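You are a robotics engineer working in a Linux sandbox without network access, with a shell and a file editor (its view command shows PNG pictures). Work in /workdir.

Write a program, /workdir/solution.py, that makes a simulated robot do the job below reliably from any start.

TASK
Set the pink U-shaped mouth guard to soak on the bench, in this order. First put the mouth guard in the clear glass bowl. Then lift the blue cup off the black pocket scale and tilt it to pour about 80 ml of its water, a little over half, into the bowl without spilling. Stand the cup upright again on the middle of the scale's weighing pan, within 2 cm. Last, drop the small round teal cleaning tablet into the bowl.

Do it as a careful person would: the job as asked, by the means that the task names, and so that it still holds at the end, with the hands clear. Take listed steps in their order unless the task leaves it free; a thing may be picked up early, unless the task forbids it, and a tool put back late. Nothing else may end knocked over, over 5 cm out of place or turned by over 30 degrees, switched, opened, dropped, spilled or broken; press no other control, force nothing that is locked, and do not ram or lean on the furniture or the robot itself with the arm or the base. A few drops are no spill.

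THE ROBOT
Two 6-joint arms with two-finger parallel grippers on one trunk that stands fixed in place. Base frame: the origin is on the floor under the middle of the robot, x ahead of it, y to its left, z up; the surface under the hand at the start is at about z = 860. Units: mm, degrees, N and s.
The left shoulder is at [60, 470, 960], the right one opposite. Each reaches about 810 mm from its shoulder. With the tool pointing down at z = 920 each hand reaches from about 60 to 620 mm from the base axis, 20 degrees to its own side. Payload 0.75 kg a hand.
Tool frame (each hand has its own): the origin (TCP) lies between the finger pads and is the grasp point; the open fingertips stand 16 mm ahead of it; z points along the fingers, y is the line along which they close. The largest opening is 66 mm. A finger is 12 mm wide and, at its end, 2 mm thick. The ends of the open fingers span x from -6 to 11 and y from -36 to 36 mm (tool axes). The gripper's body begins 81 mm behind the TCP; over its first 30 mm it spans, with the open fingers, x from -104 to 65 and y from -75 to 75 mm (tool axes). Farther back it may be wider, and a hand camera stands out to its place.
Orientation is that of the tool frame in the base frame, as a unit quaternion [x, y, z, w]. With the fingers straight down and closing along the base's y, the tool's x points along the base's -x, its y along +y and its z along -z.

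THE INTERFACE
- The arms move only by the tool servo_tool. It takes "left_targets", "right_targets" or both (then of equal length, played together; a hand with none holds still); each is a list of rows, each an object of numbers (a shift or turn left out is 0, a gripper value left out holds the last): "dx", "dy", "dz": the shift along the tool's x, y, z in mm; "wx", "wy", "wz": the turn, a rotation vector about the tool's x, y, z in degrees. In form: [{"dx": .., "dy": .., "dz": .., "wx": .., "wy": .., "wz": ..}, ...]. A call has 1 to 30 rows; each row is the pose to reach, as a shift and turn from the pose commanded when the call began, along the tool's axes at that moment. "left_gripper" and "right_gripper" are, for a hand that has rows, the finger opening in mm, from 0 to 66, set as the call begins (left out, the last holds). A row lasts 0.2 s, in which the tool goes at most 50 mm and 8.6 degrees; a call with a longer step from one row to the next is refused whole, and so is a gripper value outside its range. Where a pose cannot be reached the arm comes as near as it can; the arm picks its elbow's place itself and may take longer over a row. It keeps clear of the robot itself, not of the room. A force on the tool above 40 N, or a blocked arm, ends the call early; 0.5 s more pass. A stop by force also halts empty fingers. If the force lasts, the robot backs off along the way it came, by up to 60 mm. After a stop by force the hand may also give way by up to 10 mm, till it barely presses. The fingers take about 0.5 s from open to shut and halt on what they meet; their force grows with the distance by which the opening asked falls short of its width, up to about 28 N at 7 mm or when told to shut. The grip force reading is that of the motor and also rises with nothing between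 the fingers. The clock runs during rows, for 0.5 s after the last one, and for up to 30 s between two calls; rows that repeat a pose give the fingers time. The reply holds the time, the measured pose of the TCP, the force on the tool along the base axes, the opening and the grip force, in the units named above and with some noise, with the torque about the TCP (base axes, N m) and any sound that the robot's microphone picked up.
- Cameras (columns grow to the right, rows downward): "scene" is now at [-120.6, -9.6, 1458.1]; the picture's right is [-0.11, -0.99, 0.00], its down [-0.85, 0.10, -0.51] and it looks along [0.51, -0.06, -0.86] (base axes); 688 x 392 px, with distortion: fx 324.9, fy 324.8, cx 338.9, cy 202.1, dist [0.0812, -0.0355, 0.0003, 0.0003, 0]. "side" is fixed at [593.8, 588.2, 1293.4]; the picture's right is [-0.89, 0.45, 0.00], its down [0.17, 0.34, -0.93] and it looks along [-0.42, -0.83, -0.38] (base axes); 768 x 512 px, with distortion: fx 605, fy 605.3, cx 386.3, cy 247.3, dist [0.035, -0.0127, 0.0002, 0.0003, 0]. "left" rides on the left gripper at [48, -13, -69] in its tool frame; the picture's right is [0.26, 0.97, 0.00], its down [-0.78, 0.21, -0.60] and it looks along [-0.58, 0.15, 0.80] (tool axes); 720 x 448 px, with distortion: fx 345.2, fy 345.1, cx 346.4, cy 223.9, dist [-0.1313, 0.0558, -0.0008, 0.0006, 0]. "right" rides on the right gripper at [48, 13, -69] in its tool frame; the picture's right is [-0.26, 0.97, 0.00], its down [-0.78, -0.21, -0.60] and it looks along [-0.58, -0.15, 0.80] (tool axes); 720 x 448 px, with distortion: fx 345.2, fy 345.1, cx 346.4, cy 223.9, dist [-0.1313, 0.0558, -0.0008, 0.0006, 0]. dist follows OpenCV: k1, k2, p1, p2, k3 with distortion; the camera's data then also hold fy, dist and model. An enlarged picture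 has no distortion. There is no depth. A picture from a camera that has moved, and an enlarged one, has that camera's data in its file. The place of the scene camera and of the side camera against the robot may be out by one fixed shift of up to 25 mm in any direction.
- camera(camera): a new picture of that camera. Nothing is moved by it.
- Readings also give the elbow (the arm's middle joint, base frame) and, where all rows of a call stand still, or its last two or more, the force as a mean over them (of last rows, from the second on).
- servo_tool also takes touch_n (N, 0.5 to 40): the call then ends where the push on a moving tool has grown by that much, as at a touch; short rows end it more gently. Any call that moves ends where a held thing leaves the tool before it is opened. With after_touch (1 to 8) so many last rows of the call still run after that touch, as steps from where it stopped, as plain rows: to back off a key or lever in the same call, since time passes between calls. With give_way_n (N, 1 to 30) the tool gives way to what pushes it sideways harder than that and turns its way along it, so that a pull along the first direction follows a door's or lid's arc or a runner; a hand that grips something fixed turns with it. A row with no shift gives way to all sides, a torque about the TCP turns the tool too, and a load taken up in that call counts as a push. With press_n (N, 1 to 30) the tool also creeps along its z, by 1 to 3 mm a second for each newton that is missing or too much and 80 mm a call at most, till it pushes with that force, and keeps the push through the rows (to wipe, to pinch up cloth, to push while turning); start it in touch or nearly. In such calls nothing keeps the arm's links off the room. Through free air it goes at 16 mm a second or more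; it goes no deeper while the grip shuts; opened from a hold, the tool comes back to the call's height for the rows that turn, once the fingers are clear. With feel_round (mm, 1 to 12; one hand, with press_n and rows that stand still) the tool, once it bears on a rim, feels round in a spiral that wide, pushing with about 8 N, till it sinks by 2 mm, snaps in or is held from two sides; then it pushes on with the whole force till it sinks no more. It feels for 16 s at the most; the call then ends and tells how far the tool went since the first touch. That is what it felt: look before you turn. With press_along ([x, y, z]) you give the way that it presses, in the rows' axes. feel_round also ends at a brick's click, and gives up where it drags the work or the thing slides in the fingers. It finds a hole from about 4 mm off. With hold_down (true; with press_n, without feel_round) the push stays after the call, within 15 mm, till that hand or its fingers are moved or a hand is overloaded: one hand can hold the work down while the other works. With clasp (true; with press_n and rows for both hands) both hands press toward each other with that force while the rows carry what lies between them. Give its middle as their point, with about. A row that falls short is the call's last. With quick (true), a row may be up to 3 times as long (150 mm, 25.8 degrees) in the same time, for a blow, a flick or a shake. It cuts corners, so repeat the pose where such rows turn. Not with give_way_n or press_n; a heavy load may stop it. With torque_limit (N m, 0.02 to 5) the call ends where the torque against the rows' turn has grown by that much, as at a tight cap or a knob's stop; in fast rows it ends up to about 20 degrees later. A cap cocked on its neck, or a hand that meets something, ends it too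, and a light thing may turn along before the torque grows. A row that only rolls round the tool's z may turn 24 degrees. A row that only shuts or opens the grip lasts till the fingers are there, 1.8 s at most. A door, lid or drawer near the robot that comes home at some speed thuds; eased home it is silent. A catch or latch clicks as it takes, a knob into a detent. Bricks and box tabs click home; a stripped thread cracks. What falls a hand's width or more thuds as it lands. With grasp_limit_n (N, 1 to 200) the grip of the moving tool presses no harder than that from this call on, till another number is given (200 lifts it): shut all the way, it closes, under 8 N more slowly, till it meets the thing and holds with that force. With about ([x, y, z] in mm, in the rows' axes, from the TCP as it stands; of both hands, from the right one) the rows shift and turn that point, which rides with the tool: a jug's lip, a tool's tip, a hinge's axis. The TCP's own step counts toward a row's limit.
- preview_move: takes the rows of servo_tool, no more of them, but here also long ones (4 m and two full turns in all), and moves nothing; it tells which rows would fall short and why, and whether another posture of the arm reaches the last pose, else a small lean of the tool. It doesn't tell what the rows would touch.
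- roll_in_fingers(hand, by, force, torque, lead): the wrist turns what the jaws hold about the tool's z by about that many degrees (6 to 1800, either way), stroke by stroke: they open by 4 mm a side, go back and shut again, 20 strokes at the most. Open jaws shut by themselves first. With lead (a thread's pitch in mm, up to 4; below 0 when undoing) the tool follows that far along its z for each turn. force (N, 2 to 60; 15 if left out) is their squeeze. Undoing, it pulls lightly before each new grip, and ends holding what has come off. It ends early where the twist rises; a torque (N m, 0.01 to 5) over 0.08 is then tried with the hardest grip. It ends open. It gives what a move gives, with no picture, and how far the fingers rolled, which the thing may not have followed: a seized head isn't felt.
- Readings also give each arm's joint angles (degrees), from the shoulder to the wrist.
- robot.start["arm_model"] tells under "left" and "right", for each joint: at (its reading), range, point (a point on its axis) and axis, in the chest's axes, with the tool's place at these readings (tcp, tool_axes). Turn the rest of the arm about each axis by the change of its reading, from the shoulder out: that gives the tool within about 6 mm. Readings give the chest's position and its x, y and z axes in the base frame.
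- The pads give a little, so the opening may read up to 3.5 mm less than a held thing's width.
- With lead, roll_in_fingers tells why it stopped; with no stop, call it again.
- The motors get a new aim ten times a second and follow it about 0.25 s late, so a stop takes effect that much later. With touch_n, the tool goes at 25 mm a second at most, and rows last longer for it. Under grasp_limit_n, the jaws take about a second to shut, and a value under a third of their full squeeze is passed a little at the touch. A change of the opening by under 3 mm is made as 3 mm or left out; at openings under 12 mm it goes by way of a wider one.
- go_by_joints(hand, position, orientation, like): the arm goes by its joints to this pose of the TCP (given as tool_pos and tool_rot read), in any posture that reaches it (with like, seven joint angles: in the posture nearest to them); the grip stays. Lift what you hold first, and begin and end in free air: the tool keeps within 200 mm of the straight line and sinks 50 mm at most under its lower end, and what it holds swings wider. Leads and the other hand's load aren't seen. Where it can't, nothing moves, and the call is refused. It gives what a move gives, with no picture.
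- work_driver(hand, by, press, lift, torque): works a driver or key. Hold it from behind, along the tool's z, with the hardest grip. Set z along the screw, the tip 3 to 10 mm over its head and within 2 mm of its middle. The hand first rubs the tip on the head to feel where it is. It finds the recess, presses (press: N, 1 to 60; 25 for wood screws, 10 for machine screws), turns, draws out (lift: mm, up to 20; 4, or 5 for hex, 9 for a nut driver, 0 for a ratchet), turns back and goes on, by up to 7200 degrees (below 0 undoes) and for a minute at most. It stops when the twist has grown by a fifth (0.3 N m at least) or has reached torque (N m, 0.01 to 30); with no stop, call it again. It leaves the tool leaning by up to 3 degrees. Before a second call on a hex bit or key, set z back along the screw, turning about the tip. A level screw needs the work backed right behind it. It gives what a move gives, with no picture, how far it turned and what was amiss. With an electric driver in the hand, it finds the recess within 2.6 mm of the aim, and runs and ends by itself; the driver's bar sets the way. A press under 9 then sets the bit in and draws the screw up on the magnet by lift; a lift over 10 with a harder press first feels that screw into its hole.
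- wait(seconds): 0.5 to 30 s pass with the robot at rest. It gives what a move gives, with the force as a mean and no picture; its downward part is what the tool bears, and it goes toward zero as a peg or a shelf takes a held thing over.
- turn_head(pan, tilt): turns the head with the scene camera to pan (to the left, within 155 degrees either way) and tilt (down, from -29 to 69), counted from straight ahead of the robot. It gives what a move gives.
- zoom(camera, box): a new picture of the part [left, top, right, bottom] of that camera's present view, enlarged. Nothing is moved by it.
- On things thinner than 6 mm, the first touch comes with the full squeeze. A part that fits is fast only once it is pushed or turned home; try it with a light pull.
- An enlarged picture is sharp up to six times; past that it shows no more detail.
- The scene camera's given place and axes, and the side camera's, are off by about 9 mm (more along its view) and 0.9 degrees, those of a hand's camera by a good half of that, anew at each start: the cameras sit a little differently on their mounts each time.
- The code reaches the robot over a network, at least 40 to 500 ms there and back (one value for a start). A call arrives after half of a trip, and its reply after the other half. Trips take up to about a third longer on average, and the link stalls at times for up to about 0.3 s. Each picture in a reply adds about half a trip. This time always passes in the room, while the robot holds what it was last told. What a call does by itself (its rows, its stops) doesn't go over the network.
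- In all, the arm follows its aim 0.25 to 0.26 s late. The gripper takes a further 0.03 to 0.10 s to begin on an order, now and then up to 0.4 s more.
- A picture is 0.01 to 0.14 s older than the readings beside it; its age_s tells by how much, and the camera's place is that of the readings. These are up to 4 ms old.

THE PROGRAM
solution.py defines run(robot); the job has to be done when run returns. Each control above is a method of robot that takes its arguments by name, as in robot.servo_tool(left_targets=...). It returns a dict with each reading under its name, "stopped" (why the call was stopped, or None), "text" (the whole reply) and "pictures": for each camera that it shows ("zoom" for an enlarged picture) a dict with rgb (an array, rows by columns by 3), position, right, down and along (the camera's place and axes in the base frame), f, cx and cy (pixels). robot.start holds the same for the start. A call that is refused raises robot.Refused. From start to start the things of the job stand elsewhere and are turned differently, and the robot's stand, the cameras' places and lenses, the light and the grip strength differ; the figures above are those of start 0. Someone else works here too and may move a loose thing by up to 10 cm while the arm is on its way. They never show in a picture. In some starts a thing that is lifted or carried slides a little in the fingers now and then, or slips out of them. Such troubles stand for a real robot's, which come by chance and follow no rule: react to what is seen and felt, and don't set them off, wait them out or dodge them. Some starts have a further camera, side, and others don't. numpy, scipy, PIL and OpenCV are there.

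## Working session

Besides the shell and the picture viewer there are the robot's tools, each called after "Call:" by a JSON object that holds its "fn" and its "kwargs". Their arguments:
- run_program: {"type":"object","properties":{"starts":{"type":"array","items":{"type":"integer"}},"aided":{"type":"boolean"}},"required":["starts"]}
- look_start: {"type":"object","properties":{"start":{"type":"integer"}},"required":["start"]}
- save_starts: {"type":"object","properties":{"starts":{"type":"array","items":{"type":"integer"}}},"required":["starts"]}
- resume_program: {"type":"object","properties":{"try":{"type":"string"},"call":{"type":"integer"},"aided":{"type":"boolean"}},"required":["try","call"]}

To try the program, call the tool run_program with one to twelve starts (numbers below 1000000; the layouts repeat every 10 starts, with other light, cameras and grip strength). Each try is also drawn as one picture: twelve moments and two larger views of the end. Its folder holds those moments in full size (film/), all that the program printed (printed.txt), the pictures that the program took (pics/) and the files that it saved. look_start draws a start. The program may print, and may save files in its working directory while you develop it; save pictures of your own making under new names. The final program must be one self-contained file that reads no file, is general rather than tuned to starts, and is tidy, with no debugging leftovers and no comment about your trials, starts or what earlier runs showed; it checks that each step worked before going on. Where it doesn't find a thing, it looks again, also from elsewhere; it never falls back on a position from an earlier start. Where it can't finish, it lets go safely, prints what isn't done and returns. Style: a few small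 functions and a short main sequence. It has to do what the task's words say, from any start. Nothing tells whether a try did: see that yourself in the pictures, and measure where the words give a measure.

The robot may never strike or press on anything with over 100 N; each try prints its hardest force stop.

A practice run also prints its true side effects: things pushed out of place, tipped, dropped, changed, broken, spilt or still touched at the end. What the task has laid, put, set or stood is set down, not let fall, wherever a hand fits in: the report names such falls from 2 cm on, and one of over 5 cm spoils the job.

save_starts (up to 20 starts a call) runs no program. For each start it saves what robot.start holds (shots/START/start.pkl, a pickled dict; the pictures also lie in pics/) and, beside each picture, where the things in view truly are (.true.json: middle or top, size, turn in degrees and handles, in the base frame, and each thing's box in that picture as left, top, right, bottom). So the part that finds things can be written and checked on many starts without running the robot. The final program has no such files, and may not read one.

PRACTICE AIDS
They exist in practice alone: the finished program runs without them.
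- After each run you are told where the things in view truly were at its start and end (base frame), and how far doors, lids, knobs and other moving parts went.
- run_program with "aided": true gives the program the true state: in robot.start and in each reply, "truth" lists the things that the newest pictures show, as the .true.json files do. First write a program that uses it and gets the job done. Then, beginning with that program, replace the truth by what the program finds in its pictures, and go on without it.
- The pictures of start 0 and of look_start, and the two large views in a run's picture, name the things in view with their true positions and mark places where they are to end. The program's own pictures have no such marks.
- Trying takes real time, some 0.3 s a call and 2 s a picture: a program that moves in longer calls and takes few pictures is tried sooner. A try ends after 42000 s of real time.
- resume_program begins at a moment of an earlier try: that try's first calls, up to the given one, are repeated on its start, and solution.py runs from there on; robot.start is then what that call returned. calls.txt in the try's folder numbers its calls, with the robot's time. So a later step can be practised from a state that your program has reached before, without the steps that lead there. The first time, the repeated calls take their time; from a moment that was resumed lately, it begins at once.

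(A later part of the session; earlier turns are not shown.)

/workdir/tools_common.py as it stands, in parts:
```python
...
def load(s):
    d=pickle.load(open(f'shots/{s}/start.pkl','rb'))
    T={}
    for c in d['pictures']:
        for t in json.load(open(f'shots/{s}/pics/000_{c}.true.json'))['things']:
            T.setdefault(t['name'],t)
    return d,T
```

View /tmp/m.png

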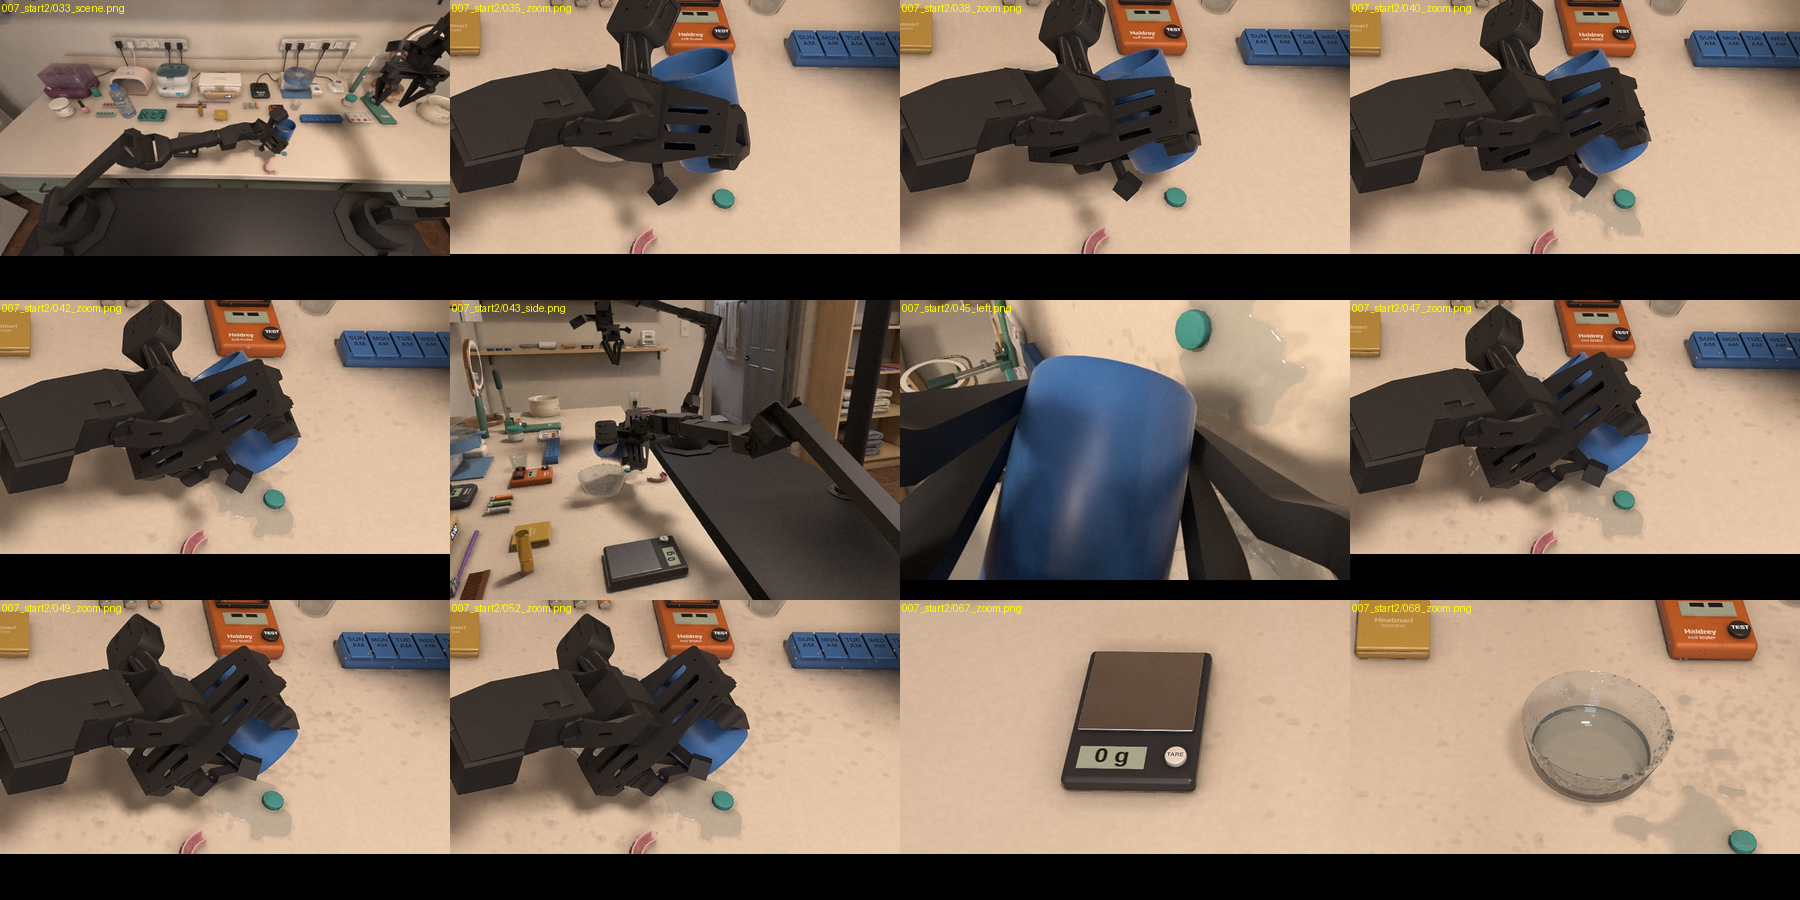

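```bash
cd /workdir; ls; ls dev runs; cat dev/lib0.py; cat dev/vis.py
```

```text
dev
mont.py
pics
runs
shots
solution.py
start0
tools_common.py
dev:
cupfit0.py
e1.py
e2.py
e3.py
e4.py
fingerfit.py
guardshape.py
lib0.py
pnp0.py
t1.py
tips0.py
util.py
vis.py

runs:
002_start0
003_start10
003_start13
003_start23
003_start3
003_start33
003_start43
004_start0
005_start3
006_start0
007_start2
import numpy as np, cv2
from scipy.spatial.transform import Rotation as Rot, Slerp
np.set_printoptions(precision=1, suppress=True, linewidth=200)
UP=np.array([0,0,1.])
SH={'left':np.array([60,470,960.]),'right':np.array([60,-470,960.])}
def aim(az,pitch,roll=0):
    a,p=np.radians([az,pitch])
    z=np.array([np.cos(a)*np.cos(p),np.sin(a)*np.cos(p),-np.sin(p)])
    y=np.array([-np.sin(a),np.cos(a),0])
    return np.column_stack([np.cross(y,z),y,z])@Rot.from_euler('z',roll,degrees=True).as_matrix()
class Arm:
    def __init__(s,robot,side):
        s.robot,s.side=robot,side
        s.note(robot.start); s.p,s.R=s.pos.copy(),s.rot.copy()
    def note(s,r):
        s.r=r
        s.pos=np.array(r[s.side+'_tool_pos']); s.rot=Rot.from_quat(r[s.side+'_tool_rot']).as_matrix()
        s.width=r[s.side+'_width']; s.force=np.array(r[s.side+'_force']); s.q=np.array(r[s.side+'_joint angles'])
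    def rows(s,poses):
        out=[]
        for p,R in poses:
            d=s.R.T@(p-s.p); w=Rot.from_matrix(s.R.T@R).as_rotvec(degrees=True)
            out.append(dict(zip(('dx','dy','dz','wx','wy','wz'),map(float,[*d,*w]))))
        return out
    def play(s,poses,grip=None,**kw):
        for i in range(0,len(poses),30):
            part=poses[i:i+30]
            a={s.side+'_targets':s.rows(part)}
            if grip is not None: a[s.side+'_gripper']=grip
            r=s.robot.servo_tool(**a,**kw); s.note(r)
            if r['stopped']:
                print('STOP',r['stopped']); s.p,s.R=s.pos.copy(),s.rot.copy(); return r
            s.p,s.R=np.array(part[-1][0],float),part[-1][1]
        return r
    def move(s,p,R=None,step=30,turn=7,hold=0,**kw):
        p=np.array(p,float); R=s.R if R is None else R
        w=Rot.from_matrix(s.R.T@R).as_rotvec()
        n=int(max(1,np.ceil(np.linalg.norm(p-s.p)/step),np.ceil(np.degrees(np.linalg.norm(w))/turn)))
        poses=[(s.p+(p-s.p)*t,s.R@Rot.from_rotvec(w*t).as_matrix()) for t in np.arange(1,n+1)/n]
        return s.play(poses+[poses[-1]]*hold,**kw)
    def show(s,tag=''):
        print(tag,'t',s.r['time'],'cmd',s.p,'err',s.pos-s.p,'roterr',Rot.from_matrix(s.rot@s.R.T).as_rotvec(degrees=True),'q',s.q,'F',s.force,'w',s.width,s.r[s.side+'_grip_force'])
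def proj(p,X):
    d=np.array(X,float)-p['position']
    z=d@p['along']
    return np.array([p['cx']+p['f']*(d@p['right'])/z, p['cy']+p['f']*(d@p['down'])/z])
import cv2
import numpy as np
from scipy.spatial.transform import Rotation


def turn(vector):
    return Rotation.from_rotvec(vector, degrees=True).as_matrix()


def unit(v):
    return v / np.linalg.norm(v, axis=-1, keepdims=True)


class View:
    """A picture with its camera: maps between pixels and the base frame."""

    def __init__(self, pic):
        self.rgb = pic["rgb"].astype(np.float32)
        self.size = np.array(self.rgb.shape[1::-1])
        self.place = np.array(pic["position"], float)
        self.axes = Rotation.from_matrix(np.column_stack([pic["right"], pic["down"], pic["along"]])).as_matrix()
        self.f, self.middle = np.array([pic["f"], pic.get("fy", pic["f"])]), np.array([pic["cx"], pic["cy"]])
        self.dist = np.array(pic.get("dist", np.zeros(5)), float)

    def pixels(self, points):
        local = (points - self.place) @ self.axes
        xy = local[..., :2] / np.maximum(local[..., 2:], 1.0)
        r2 = np.minimum((xy ** 2).sum(-1, keepdims=True), 2.0)
        k1, k2, p1, p2, _ = self.dist
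        skew = 2 * xy * (xy @ [p2, p1])[..., None] + r2 * [p2, p1]
        return (xy * (1 + k1 * r2 + k2 * r2 ** 2) + skew) * self.f + self.middle

    def rays(self, pixels):
        xy = (np.reshape(pixels, (-1, 1, 2)) - self.middle) / self.f
        xy = cv2.undistortPoints(xy, np.eye(3), self.dist)[:, 0]
        return unit(np.column_stack([xy, np.ones(len(xy))])) @ self.axes.T


def sample(image, pixels):
    pixels = pixels.astype(np.float32)
    return cv2.remap(image, pixels[..., 0], pixels[..., 1], cv2.INTER_LINEAR, borderMode=cv2.BORDER_REPLICATE)


def ring(radius, z, n=48):
    a = np.linspace(0, 2 * np.pi, n, endpoint=False)
    return np.column_stack([radius * np.cos(a), radius * np.sin(a), np.full(n, z)])


def outline(view, points, R, t):
    """The edges (pairs of body points) that bound a convex body in the picture."""
    local = (points @ R.T + t - view.place) @ view.axes
    hull = cv2.convexHull(np.float32(local[:, :2] / np.maximum(local[:, 2:], 1.0)), returnPoints=False)[:, 0]
    return np.stack([points[hull], points[np.roll(hull, -1)]], 1)


def spread(view, edges, R, t, n):
    """n body points along the edges, with their pixels and outward normals."""
    along = edges[:, 1] - edges[:, 0]
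    lengths = np.linalg.norm(along, axis=1)
    ends = np.cumsum(lengths)
    s = (np.arange(n) + 0.5) * ends[-1] / n
    i = np.searchsorted(ends, s)
    points = edges[i, 1] - unit(along[i]) * (ends[i] - s)[:, None]
    pixels = view.pixels(points @ R.T + t)
    tangent = unit(view.pixels((points + 0.1 * unit(along[i])) @ R.T + t) - pixels + 1e-9)
    return points, pixels, tangent[:, ::-1] * [1, -1]


def fit(view, image, edges_of, R, t, reaches, slack, least, usable=None):
    """Move a body till its edges lie where the image falls off; gives its pose and the share that fits."""
    image = cv2.GaussianBlur(image, (0, 0), 1.0)
    slack = np.asarray(slack, float)
    scale = view.f[0] / np.linalg.norm(t - view.place)
    x = np.zeros(6)
    for reach in reaches:
        now = turn(x[:3]) @ R, t + x[3:]
        points, pixels, normals = spread(view, edges_of(*now), *now, 240)
        steps = np.arange(-1, 1.001, 0.5 / np.ceil(max(reach * scale, 3))) * np.ceil(max(reach * scale, 3))
        fall = -np.gradient(sample(image, pixels[:, None] + steps[:, None] * normals[:, None]), steps, axis=1)
        k = np.clip((fall * (1 - 0.4 * (steps / steps[-1]) ** 2)).argmax(1), 1, len(steps) - 2)
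        a, b, c = (fall[np.arange(len(k)), k + j] for j in (-1, 0, 1))
        found = pixels + normals * (steps[k] + 0.5 * np.clip(0.5 * (a - c) / (a - 2 * b + c - 1e-9), -1, 1))[:, None]
        good = (b > least) & np.all((found > 3) & (found < view.size - 4), axis=1)
        if usable is not None:
            good &= sample(usable, (found + 4 * normals)[None])[0] > 0.5

        def misses(x):
            moved = view.pixels(points @ (turn(x[:3]) @ R).T + t + x[3:])
            return ((moved - found) * normals).sum(1) * good

        soft = max(0.5, 0.2 * reach * scale)
        for _ in range(5):
            miss = misses(x)
            slopes = np.column_stack([(misses(x + d) - miss) / 0.01 for d in 0.01 * np.eye(6)])
            weights = 0.25 / (soft ** 2 + miss ** 2) / (1 + (miss / (3 * soft)) ** 2)
            x = x - np.linalg.solve(slopes.T * weights @ slopes + np.diag(slack ** -2),
                                    slopes.T @ (weights * miss) + x / slack ** 2)
    fit.debug = found, good, misses(x)
    return turn(x[:3]) @ R, t + x[3:], np.mean(good & (abs(misses(x)) < 1.5))


def finger_edges(width):
    corners = np.array([[14.2, 15.5, -15.3], [7.7, 2.1, 16.1], [7.7, 0, 16.1], [-2.1, 0, 16.1], [-18.5, 4.5, -30.3]])
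    one = (corners + [0, width / 2, 0])[[[1, 0], [3, 2], [4, 3]]]
    return np.concatenate([one, one[:, ::-1] * [1, -1, 1]])


def grid(*spans):
    return np.stack(np.meshgrid(*[np.arange(-half, half + 0.1, step) for half, step in spans]), -1).reshape(-1, len(spans))


def search(view, image, edges, R, t, shifts, gap, cap):
    """Of the shifted places of a body, the one where the image falls off most across its edges."""
    points, _, normals = spread(view, edges, R, t, 60)
    pixels = view.pixels(points @ R.T + t + shifts[:, None])
    across = normals * gap * view.f[0] / np.linalg.norm(t - view.place)
    image = cv2.GaussianBlur(image, (0, 0), 1.5)
    scores = np.clip(sample(image, pixels - across) - sample(image, pixels + across), -cap, cap).mean(1)
    return t + shifts[scores.argmax()]
```

```bash
cd /workdir; cat dev/e4.py; cat dev/util.py; cat tools_common.py; cat mont.py
```

```text
CUP=np.vstack([ring(36,95),ring(30,0)])
def radial(p): d=np.array(p)-SH['left']; return np.degrees(np.arctan2(d[1],d[0]))
def run(robot):
    s=robot.start
    T={t['name']:t for t in s['truth']}
    c=np.array(T['rinse cup']['centre']); c[2]=879
    L=Arm(robot,'left'); Rr=Arm(robot,'right')
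    for A,y in ((L,470),(Rr,-470)):
        A.p,A.R=np.array([300,y,1150.]),aim(0,90)
        A.note(robot.go_by_joints(hand=A.side,position=list(A.p),orientation=list(Rot.from_matrix(A.R).as_quat()),like=[0,0,0,80,0,100,0])); A.show('park')
    robot.turn_head(pan=0,tilt=48)
    az=radial(c); d=aim(az,0)[:,2]
    L.move(c-d*100+[0,0,170],aim(az,90)); L.show('above')
    v=View(robot.camera(camera='left')['pictures']['left'])
    R1,t1,q=fit(v,-v.rgb.mean(2),lambda *_:finger_edges(L.width),L.rot,L.pos,(12,8,4,2,1,.5),[.35]*3+[6]*3,5)
    mount=R1.T@v.axes,R1.T@(v.place-t1); print('mount',mount[1],q)
    def look():
        v=View(robot.camera(camera='left')['pictures']['left']); v.axes=L.rot@mount[0]; v.place=L.pos+L.rot@mount[1]; return v
    L.move(c-d*100+[0,0,45],aim(az,35),step=20,turn=5); L.show('pre')
    v=look(); img=v.rgb[...,2]-v.rgb[...,0]; R=np.eye(3)
    t=search(v,img,outline(v,CUP,R,c),R,c,grid((48,4),(40,4),(30,15))@v.axes.T,4,40)
    R,t,q=fit(v,img,lambda R,t:outline(v,CUP,R,t),R,t,(8,5,3,2,1),[3,3,3,30,30,30],1.5)
    def rep(tag):
        a=R[:,2]; g=t+a*20
        print(tag,'cup',t,'axis in tool',L.rot.T@a*100,'grasp pt in tool',L.rot.T@(g-L.pos),'q',round(q,2),'truth',[x['centre'] for x in L.r['truth'] if x['name']=='rinse cup'])
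    rep('first')
    def pose(g):
        az=radial(g); B=aim(az,0); a=R[:,2]
        pitch=np.degrees(np.arctan2(a@B[:,2],a[2])); roll=-np.degrees(np.arcsin(a@B[:,1]))/np.cos(np.radians(35))
        return aim(az,35+pitch,roll)
    lag=np.zeros(3); side=aim(az,0)[:,1]
    for back,up in ((70,28),(48,16),(34,9),(16,3),(0,0)):
        g=t+R[:,2]*(20+up)-d*back
        p=g+lag; L.move(p,pose(p),step=8); lag=L.p-L.pos
        for k in range(6 if back in (48,34) else 0):
            e=(g-L.pos)@side
            if abs(e)<.6: break
            p=L.p+side*(e*.8+np.sign(e)*.3); L.move(p,pose(p),step=8); lag=lag+side*((L.p-L.pos-lag)@side)
        L.show('   step')
        v=look(); img=v.rgb[...,2]-v.rgb[...,0]
        R,t,q=fit(v,img,lambda R,t:outline(v,CUP,R,t),R,t,(5,3,2,1),[1,1,1,5,5,2],1.5); rep(str(back))
    L.move(L.p,hold=5,grip=0,grasp_limit_n=20); L.show('closed')
    home=L.p.copy(),L.R.copy(),L.pos.copy()
    Gt=L.rot.T@(t-L.pos); GR=L.rot.T@R; offset=t-c
    L.move(L.p+[0,0,85],step=10); L.show('lifted')
    b=np.array(T['glass blending bowl']['centre'])+offset; b[2]+=26
    p=b.copy()
    for k in range(5):
        Rp=aim(radial(p),35,-80); a=Rp@GR[:,2]; u=unit(a*[1,1,0]); p=b-u*103+[0,0,36]
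    L.move(p+[0,0,35],aim(radial(p),35),step=12); L.show('over')
    L.move(p+[0,0,5],step=8); L.show('down'); print('want',p)
    scene=robot.camera(camera='scene')['pictures']['scene']; sv=View(scene)
    def shot():
        u,v=sv.pixels(L.pos+[25,5,0]); robot.zoom(camera='scene',box=[u-45,v-45,u+45,v+45])
        print('   read tilt',np.degrees(np.arccos((L.rot@GR)[2,2])),[(x['centre'],x['tilt'],x) if 0 else (x['centre'],x['tilt']) for x in L.r['truth'] if x['name']=='rinse cup'],[l for l in L.r['text'].split('\n') if 'sound' in l or 'hear' in l])
    for roll in (40,55,62,69,76,83):
        L.move(L.p,aim(radial(p),35,-roll),turn=5 if roll==40 else 1.5,hold=3); L.show(str(roll)); shot()
        if roll==69: robot.camera(camera='side'); robot.camera(camera='left')
    L.note(robot.wait(seconds=2)); shot(); print(L.r['text']); print(L.r['truth'])
    L.move(L.p,aim(radial(p),35),turn=5); L.show('upright')
    L.move(L.p+[0,0,45],step=10)
    L.move(home[0]+[0,0,60],home[1],step=12); L.show('back')
    for h in (20,6,-2):
        L.move(home[2]+[0,0,h]+(L.p-L.pos if h<20 else [0,0,4]),step=5); L.show('lower')
    L.move(L.p,hold=3,grip=66); L.show('open')
    L.move(L.p-L.R[:,2]*90+[0,0,10],step=8); L.show('away')
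    L.move(L.p-d*30+[0,0,120]); L.move([300,470,1150],aim(0,90))
    u,v=sv.pixels(c+[-20,0,0]); robot.zoom(camera='scene',box=[u-35,v-35,u+35,v+35])
    u,v=sv.pixels(b); robot.zoom(camera='scene',box=[u-35,v-35,u+35,v+35])
import json, numpy as np, cv2, glob
from PIL import Image
np.set_printoptions(precision=2, suppress=True, linewidth=200)
def loadpic(path):
    p=json.load(open(path.replace('.png','.json')))
    for k in ('position','right','down','along','dist'):
        if k in p: p[k]=np.array(p[k],float)
    p['rgb']=np.array(Image.open(path).convert('RGB'))
    return p
def overlay(view,dbg,edges=None,R=None,t=None):
    im=np.clip(view.rgb,0,255).astype(np.uint8).copy()
    found,good,miss=dbg
    for p,g,m in zip(found,good,miss):
        if np.all(abs(p)<3000): cv2.circle(im,tuple(int(round(a)) for a in p),1,(0,255,0) if g and abs(m)<1.5 else (255,0,0) if g else (255,255,0),-1)
    return im
import pickle, json, numpy as np, os
def load(s):
    d=pickle.load(open(f'shots/{s}/start.pkl','rb'))
    T={}
    for c in d['pictures']:
        for t in json.load(open(f'shots/{s}/pics/000_{c}.true.json'))['things']:
            T.setdefault(t['name'],t)
    return d,T
import sys
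from PIL import Image, ImageDraw
# usage: mont.py out cols w files...
out,cols,w=sys.argv[1],int(sys.argv[2]),int(sys.argv[3]); fs=sys.argv[4:]
ims=[Image.open(f).convert('RGB') for f in fs]
ims=[i.resize((w,int(i.height*w/i.width)),Image.LANCZOS) for i in ims]
h=max(i.height for i in ims); rows=(len(ims)+cols-1)//cols
W=Image.new('RGB',(cols*w,rows*h))
for k,(i,f) in enumerate(zip(ims,fs)):
    ImageDraw.Draw(i).text((2,2),'/'.join(f.split('/')[-3::2]),fill=(255,255,0))
    W.paste(i,((k%cols)*w,(k//cols)*h))
W.save(out)
```

View /workdir/start0/pics/000_scene.png

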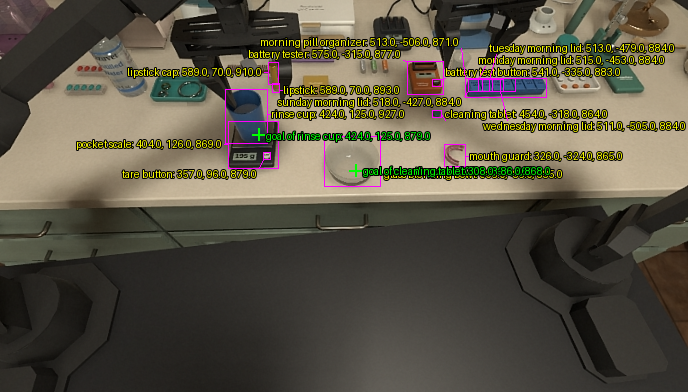

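```bash
cd /workdir; ls runs/007_start2 runs/007_start2/pics runs/007_start2/film; cat runs/007_start2/printed.txt | cut -c1-400 | head -80; python3 -c "
import pickle,json
d=pickle.load(open('shots/0/start.pkl','rb'))
print(d.keys()); print(d['arm_model'])"
```

```text
runs/007_start2:
calls.txt
film
film.png
pics
printed.txt
solution.py

runs/007_start2/film:
00_0s.png
01_8s.png
02_14s.png
03_25s.png
04_34s.png
05_36s.png
06_43s.png
07_48s.png
08_55s.png
09_68s.png
10_76s.png
11_80s.png

runs/007_start2/pics:
000_left.json
000_left.png
000_right.json
000_right.png
000_scene.json
000_scene.png
000_side.json
000_side.png
006_left.json
006_left.png
008_left.json
008_left.png
010_left.json
010_left.png
013_left.json
013_left.png
021_left.json
021_left.png
023_left.json
023_left.png
025_left.json
025_left.png
033_scene.json
033_scene.png
035_zoom.json
035_zoom.png
038_zoom.json
038_zoom.png
040_zoom.json
040_zoom.png
042_zoom.json
042_zoom.png
043_side.json
043_side.png
045_left.json
045_left.png
047_zoom.json
047_zoom.png
049_zoom.json
049_zoom.png
052_zoom.json
052_zoom.png
067_zoom.json
067_zoom.png
068_zoom.json
068_zoom.png
park t 2.0 cmd [ 300.  470. 1150.] err [ 4.5 -1.3 -4.6] roterr [0.1 1.3 0.1] q [  0.3 -18.6   0.   92.9   0.  107.2   0.4] F [12.6 -0.9  8.7] w 66.0 0.0
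park t 3.8 cmd [ 300. -470. 1150.] err [ 6.4  1.2 -5.5] roterr [ 0.   1.1 -0.1] q [  0.3 -18.4   0.   92.8   0.  106.8   0.3] F [12.1  1.   9.7] w 66.0 0.3
above t 7.5 cmd [ 304.7  229.1 1049. ] err [-2.3  4.  -4.4] roterr [0.9 0.9 0.5] q [44.3 -3.   0.  96.5  0.  87.7  0.2] F [-7.3  8.8 -5.1] w 66.0 0.1
mount [ 45.9  -7.8 -66.8] 0.9666666666666667
pre t 10.5 cmd [304.7 229.1 924. ] err [0.9 0.4 0.4] roterr [0.2 0.4 0. ] q [ 44.2 -14.5   0.  153.1  -1.3 -13.3   1.2] F [ 1.5 -0.2  7.7] w 66.0 0.0
first cup [390.2 168.8 871.4] axis in tool [-83.3  -7.5 -54.8] grasp pt in tool [-33.1  14.7 103.5] q 0.92 truth [[376.0, 159.0, 927.0]]
   step t 12.3 cmd [339.1 214.2 919.3] err [-4.5  1.8 -3.4] roterr [ 0.4  0.4 -0. ] q [ 42.8  -7.4   0.  146.8   0.9 -11.8  -5.8] F [-7.6  7.4  0.9] w 66.0 0.1
70 cup [388.8 169.7 871.9] axis in tool [-81.4  -0.1 -58.1] grasp pt in tool [-24.5   3.2  71.7] q 0.1 truth [[376.0, 159.0, 927.0]]
   step t 14.1 cmd [358.2 198.9 911.2] err [-5.3  3.1 -5.5] roterr [ 0.8  1.  -0.3] q [ 42.4  -1.8   0.  142.6  -0.6 -12.7  -4.6] F [-9.2  6.1  4.5] w 66.0 0.0
48 cup [387.2 169.1 871.6] axis in tool [-80.8  -0.2 -58.9] grasp pt in tool [-18.8  -0.8  46.7] q 0.1 truth [[376.0, 159.0, 927.0]]
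   step t 19.4 cmd [367.7 187.7 905.9] err [-4.5  1.5 -4.9] roterr [ 0.7  0.5 -0.2] q [ 42.9   1.7   0.  139.7   0.7 -13.5  -5.8] F [-5.5  5.3  4.8] w 66.0 0.2
34 cup [386.5 165.5 873.2] axis in tool [-81.4  -0.1 -58.1] grasp pt in tool [-14.8  -1.9  31.6] q 0.08 truth [[377.0, 158.0, 927.0]]
   step t 21.0 cmd [380.6 171.8 901.7] err [-3.3  2.6 -4.9] roterr [0.3 0.5 0. ] q [ 43.    5.4   0.  135.8  -0.1 -13.4  -5. ] F [-8.9  7.5  1.9] w 66.0 0.1
16 cup [391.5 158.8 871.5] axis in tool [-80.8   2.5 -58.8] grasp pt in tool [-9.2 -1.9 20.3] q 0.57 truth [[386.0, 156.0, 927.0]]
   step t 22.4 cmd [394.5 155.1 896.3] err [-3.2  4.7 -5.5] roterr [0.8 0.8 0. ] q [ 43.1   9.3   0.  131.7   0.1 -13.2  -3.5] F [-7.1  9.4  3.4] w 66.0 0.0
0 cup [391.6 159.2 872.9] axis in tool [-80.8   0.2 -58.9] grasp pt in tool [-2.4 -1.  -0.3] q 0.32 truth [[386.0, 156.0, 927.0]]
closed t 24.6 cmd [394.5 155.1 896.3] err [-3.5  3.6 -5.4] roterr [0.5 0.9 0.4] q [ 43.4   9.4   0.  131.6   1.4 -13.2  -4.2] F [-6.5  7.7  4.9] w 58.4 22.4
lifted t 27.0 cmd [394.5 155.1 981.3] err [ -2.7   3.9 -24.5] roterr [2.  2.4 0.3] q [ 43.2  -0.2   0.  126.1  -1.2   4.   -1.9] F [  1.1   0.  -13. ] w 58.4 22.1
over t 34.8 cmd [ 340.8 -219.3  975.9] err [  0.7   2.9 -18.5] roterr [1.5 0.8 0.2] q [67.7 55.8  0.  34.7  0.2 36.3  0. ] F [-13.2  32.9  -5.1] w 58.4 21.9
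down t 36.2 cmd [ 340.8 -219.3  945.9] err [  0.3   3.  -12.1] roterr [1.2 0.8 0.1] q [67.7 56.1  0.  38.9  0.4 31.5 -0.2] F [ 3.1 -4.6  4.4] w 58.4 22.4
want [ 340.8 -219.3  940.9]
40 t 39.1 cmd [ 340.8 -219.3  945.9] err [ -1.4   1.9 -17.7] roterr [ 1.6  0.7 -0.2] q [67.8 56.6  0.  38.7  0.5 31.5 39.5] F [ 2.3 -5.9  2.9] w 58.4 22.4
   read tilt 31.857747858708876 [([345.0, -211.0, 957.0], 35)] []
55 t 42.7 cmd [ 340.8 -219.3  945.9] err [ -1.3   3.2 -19.9] roterr [1.9 1.1 0.1] q [67.8 56.6  0.  38.8  0.2 31.8 55.1] F [-11.5  29.2  -3.1] w 58.4 22.5
   read tilt 43.61157479547917 [([348.0, -206.0, 951.0], 47)] []
62 t 45.1 cmd [ 340.8 -219.3  945.9] err [ -0.8   2.4 -18.1] roterr [1.7 0.8 0.2] q [67.8 56.6  0.  38.6  0.  31.8 62.1] F [-12.5  33.1  -3.1] w 58.4 22.0
   read tilt 48.802985666643394 [([349.0, -205.0, 951.0], 52)] []
69 t 47.5 cmd [ 340.8 -219.3  945.9] err [ -0.8   2.3 -17.9] roterr [1.7 0.9 0.2] q [67.8 56.6  0.  38.6  0.1 31.7 69.1] F [-8.  21.1 -1.6] w 58.4 21.6
   read tilt 54.15835668566557 [([349.0, -203.0, 948.0], 58)] []
76 t 50.2 cmd [ 340.8 -219.3  945.9] err [ -0.6   2.2 -16.9] roterr [ 1.9  0.7 -0. ] q [67.8 56.7  0.  38.2  0.1 32.1 75.8] F [-13.   32.3  -2.5] w 58.4 22.0
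   read tilt 59.07665983695374 [([349.0, -202.0, 947.0], 63)] []
83 t 52.6 cmd [ 340.8 -219.3  945.9] err [ -0.6   1.3 -15.8] roterr [ 1.3  0.6 -0. ] q [67.8 56.7  0.  38.3  0.1 31.6 82.8] F [-1.4  5.8  2. ] w 58.4 21.8
   read tilt 64.47821835079186 [([349.0, -201.0, 946.0], 68)] []
   read tilt 64.47821835079186 [([349.0, -201.0, 946.0], 68)] []
time: 55.4
left_tool_pos: [340.2, -218.0, 930.0]
left_tool_rot: [-0.118, 0.885, -0.436, 0.113]
left_force: [-1.9, 5.3, 1.6]
left_mean force: [-2.2, 5.18, 1.05]
left_moment: [-0.12, -0.18, 0.0]
left_width: 58.4
left_grip_force: 22.2
left_joint angles: [67.8, 56.7, 0.0, 38.3, 0.1, 31.6, 82.8]
left_elbow: [167.0, 207.9, 1074.8]
right_tool_pos: [305.8, -469.7, 1144.6]
right_tool_rot: [0.002, 1.0, 0.0, -0.01]
right_force: [12.6, 2.1, 7.9]
right_mean force: [13.26, 1.09, 8.35]
right_moment: [0.05, -0.41, 0.01]
right_width: 66.0
right_grip_force: 0.1
right_joint angles: [0.1, -18.5, 0.0, 92.9, 0.0, 106.9, 0.3]
right_elbow: [20.9, -470.0, 1262.9]
chest position: [-0.0, -0.0, 959.9]
chest axes: [[1.0, 0.0, 0.0], [0.0, 1.0, 0.0], [0.0, 0.0, 1.0]]
head pan, tilt: [0.0, 48.0]
[{'name': 'mouth guard', 'centre': [246.0, -172.0, 865.0], 'size': [55.0, 42.0, 10.0], 'yaw': -150.0, 'tilt': 0, 'foot_top_z': [860.0, 870.0]}, {'name': 'glass blending bowl', 'centre': [393.0, -142.0, 885.0], 'size': [116.0, 116.0, 51.0], 'yaw': 46.0, 'tilt': 0, 'foot_top_z': [860.0, 911.0]}, {'name': 'rinse cup', 'centre': [349.0, -201.0, 946.0], 'size': [72.0, 68.0, 95.0], 'yaw': -43.0, 'tilt':
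upright t 59.6 cmd [ 340.8 -219.3  945.9] err [ -1.5   2.4 -19.1] roterr [1.8 1.1 0.2] q [67.8 56.7  0.  38.5  0.2 31.8  0.2] F [-11.2  29.7  -3.3] w 58.0 21.5
back t 68.7 cmd [394.5 155.1 956.3] err [ -3.5 -20.2 -15. ] roterr [ 1.7  1.9 -1.4] q [ 45.7   4.2   0.  124.3 -48.9   1.   46.2] F [  9.7 -12.   -5. ] w 58.0 21.9
lower t 69.5 cmd [391.  158.7 914.9] err [  0.3 -23.   26.6] roterr [ 1.6  2.  -1.2] q [ 45.5   4.2   0.  124.4 -49.4   0.8  46.9] F [  8.6 -11.1  -4.1] w 58.0 21.6
lower t 70.3 cmd [390.7 181.7 870.3] err [  0.7 -46.   71.4] roterr [ 1.5  1.9 -1.2] q [ 45.5   4.2   0.  124.4 -49.4   0.9  46.9] F [ 7.7 -7.7 -4.4] w 58.0 22.0
lower t 71.1 cmd [390.3 204.7 817.5] err [  1.1 -68.  123.4] roterr [ 1.7  2.  -1.2] q [ 45.4   4.2   0.  124.5 -50.    0.8  47.3] F [  7.  -10.4  -3.7] w 58.0 22.1
open t 72.7 cmd [390.3 204.7 817.5] err [  1.2 -68.3 125.1] roterr [ 1.6  1.7 -1.2] q [ 45.4   4.    0.  124.5 -50.    0.8  47.4] F [ 9.8 -9.4 -3.5] w 66.0 0.1
away t 76.0 cmd [337.7 254.2 881.2] err [  4.4 -68.3 127.4] roterr [ 1.3  1.6 -1. ] q [ 45.7 -15.9   0.  131.8  -4.4  12.8   2. ] F [  9.8 -10.4  -3.2] w 66.0 0.0
dict_keys(['stopped', 'text', 'time', 'left_tool_pos', 'left_tool_rot', 'left_force', 'left_moment', 'left_width', 'left_grip_force', 'left_joint angles', 'left_elbow', 'right_tool_pos', 'right_tool_rot', 'right_force', 'right_moment', 'right_width', 'right_grip_force', 'right_joint angles', 'right_elbow', 'chest position', 'chest axes', 'head pan, tilt', 'pictures', 'arm_model'])
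{'left': {'at': [60.87, 24.23, 0.0, 45.2, 0.07, 111.44, 60.76], 'range': [[-175.0, 175.0], [-104.0, 70.0], [0.0, 0.0], [2.0, 178.0], [-175.0, 175.0], [-105.0, 126.0], [-175.0, 175.0]], 'point': [[60.0, 470.0, -48.0], [60.0, 470.0, 0.0], [60.0, 470.0, 0.0], [146.4, 315.0, 249.1], [237.5, 151.4, 319.4], [283.1, 69.7, 354.5], [282.2, 71.0, 249.8]], 'axis': [[0.0, 0.0, -1.0], [0.8735, 0.4868, 0.0], [0.0, 0.0, 0.0], [0.8735, 0.4868, 0.0], [-0.4557, 0.8179, -0.3513], [0.8737, 0.4864, -0.0011], [0.0084, -0.0127, 0.9999]], 'slides': [False, False, False, False, False, False, False], 'tcp': [281.5, 72.2, 154.8], 'tool_axes': [[-1.0, 0.0016, 0.0076], [0.0017, 0.9999, 0.0127], [-0.0076, 0.0127, -0.9999]]}, 'right': {'at': [37.91, -3.23, 0.0, 83.0, -0.08, 100.93, 37.77], 'range': [[-175.0, 175.0], [-104.0, 70.0], [0.0, 0.0], [2.0, 178.0], [-175.0, 175.0], [-105.0, 126.0], [-175.0, 175.0]], 'point': [[60.0, -470.0, -48.1], [60.0, -470.0, 0.0], [60.0, -470.0, 0.0], [93.6, -443.9, 302.9], [248.9, -322.9, 338.4], [326.5, -262.5, 356.1], [325.6, -263.4, 251.4]], 'axis': [[0.0, 0.0, 1.0], [-0.6144, 0.789, 0.0], [0.0, 0.0, 0.0], [-0.6144, 0.789, 0.0], [0.7765, 0.6046, 0.1776], [-0.6142, 0.7891, -0.0013], [-0.0089, -0.0086, -0.9999]], 'slides': [False, False, False, False, False, False, False], 'tcp': [324.8, -264.2, 156.4], 'tool_axes': [[-1.0, -0.0014, 0.0082], [-0.0015, 1.0, -0.0086], [-0.0081, -0.0086, -0.9999]]}}
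```

```bash
cd /workdir; python3 mont.py /tmp/m.png 3 520 runs/007_start2/pics/0{35,38,40,42,49,68}_zoom.png runs/007_start2/pics/043_side.png runs/007_start2/pics/045_left.png runs/007_start2/pics/067_zoom.png
```

```text
(no output)
```

View /tmp/m.png

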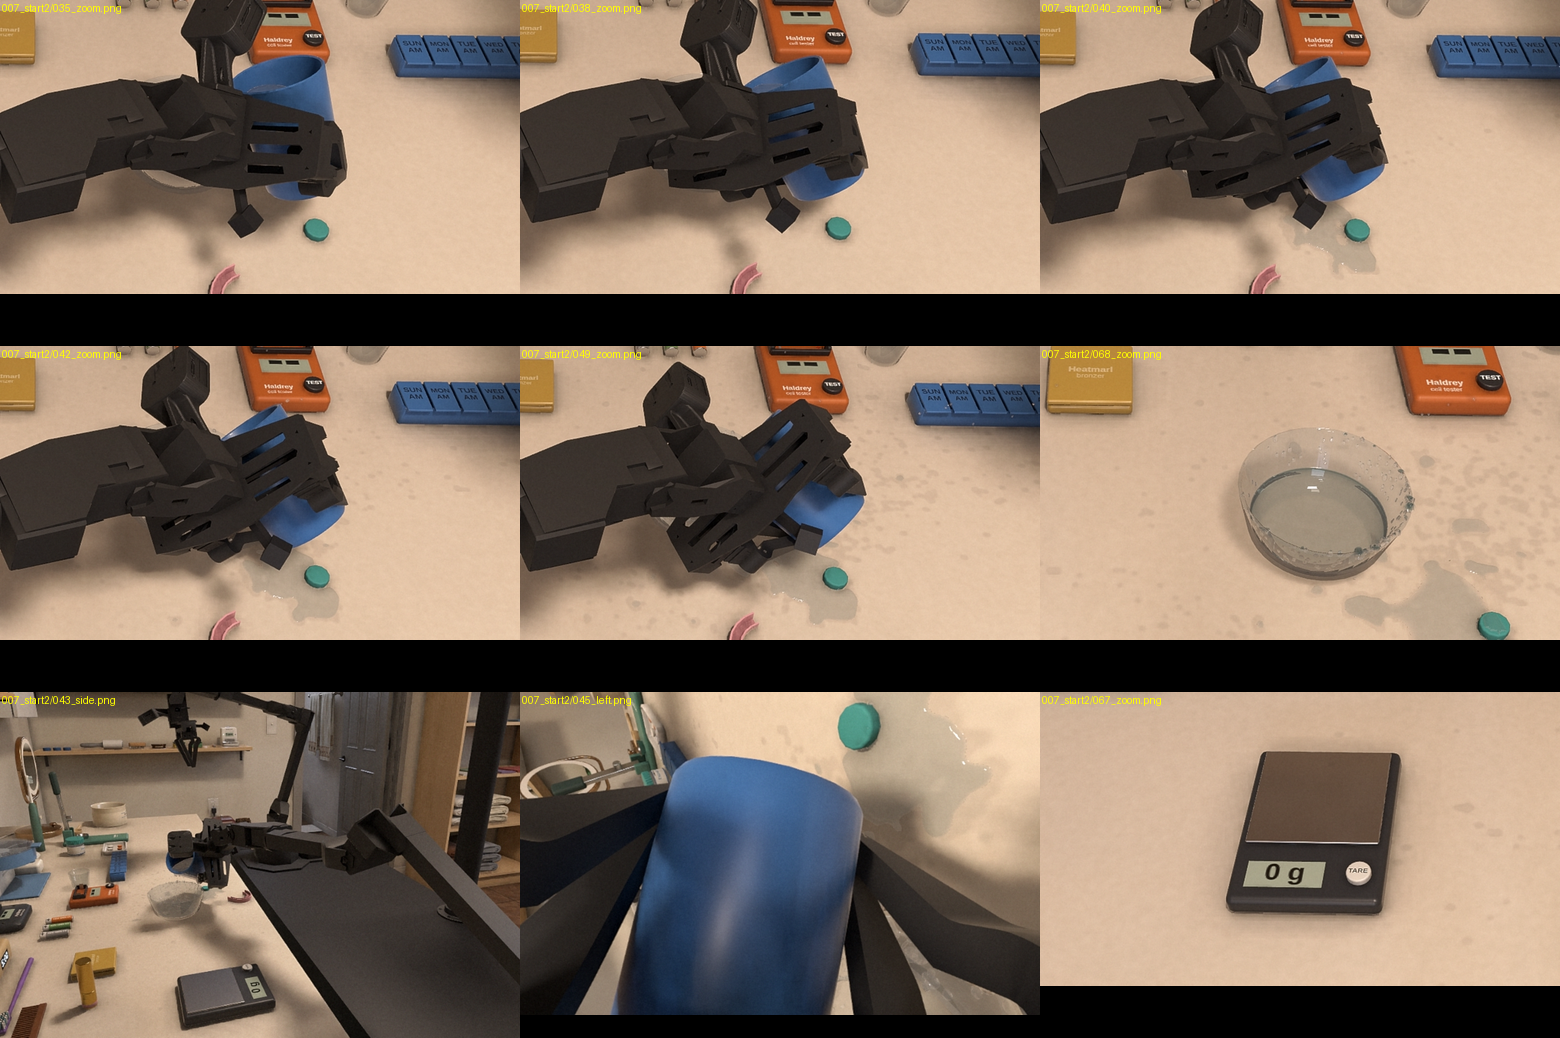

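```bash
cd /workdir; sed -n '52,66p' runs/007_start2/calls.txt | cut -c1-330; head -3 runs/007_start2/calls.txt | cut -c1-300; cat dev/guardshape.py | head -40
```

```text
52 72.7 s servo_tool
53 76.0 s servo_tool
54 77.6 s servo_tool
55 80.0 s servo_tool
56 80.1 s zoom
57 80.3 s zoom
1 2.0 s go_by_joints
2 3.8 s go_by_joints
3 5.0 s turn_head
from util import *
from scipy.spatial.transform import Rotation as Rot
out=[]
for f,c,yaw in [('../runs/005_start3/pics/013_zoom.png',(353,-203),67),('../runs/002_start0/pics/006_zoom.png',(326,-324),149),('../runs/005_start3/pics/035_zoom.png',(353,-203),67)]:
    p=loadpic(f); rgb=p['rgb'].astype(float)
    m=(rgb[...,0]/(rgb[...,1]+1)>1.35)
    n,lab,st,cen=cv2.connectedComponentsWithStats(m.astype(np.uint8)); k=1+np.argmax(st[1:,4])
    u,v=cen[k]; d=p['right']*(u-p['cx'])/p['f']+p['down']*(v-p['cy'])/p['f']+p['along']
    C=p['position']+d*(868-p['position'][2])/d[2]
    a=np.radians(yaw); ex=np.array([np.cos(a),np.sin(a),0]); ey=np.array([-np.sin(a),np.cos(a),0])
    g=(np.arange(560)-280)/7.
    X=C+g[None,:,None]*ex-g[:,None,None]*ey-p['position']
    z=X@p['along']; mu=p['cx']+p['f']*(X@p['right'])/z; mv=p['cy']+p['f']*(X@p['down'])/z
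    im=cv2.remap(p['rgb'],mu.astype('f4'),mv.astype('f4'),cv2.INTER_LINEAR)
    for t in range(0,560,70): cv2.line(im,(t,0),(t,559),(0,0,255),1); cv2.line(im,(0,t),(559,t),(0,0,255),1)
    out.append(im)
Image.fromarray(np.hstack(out)).save('/tmp/m.png')
```

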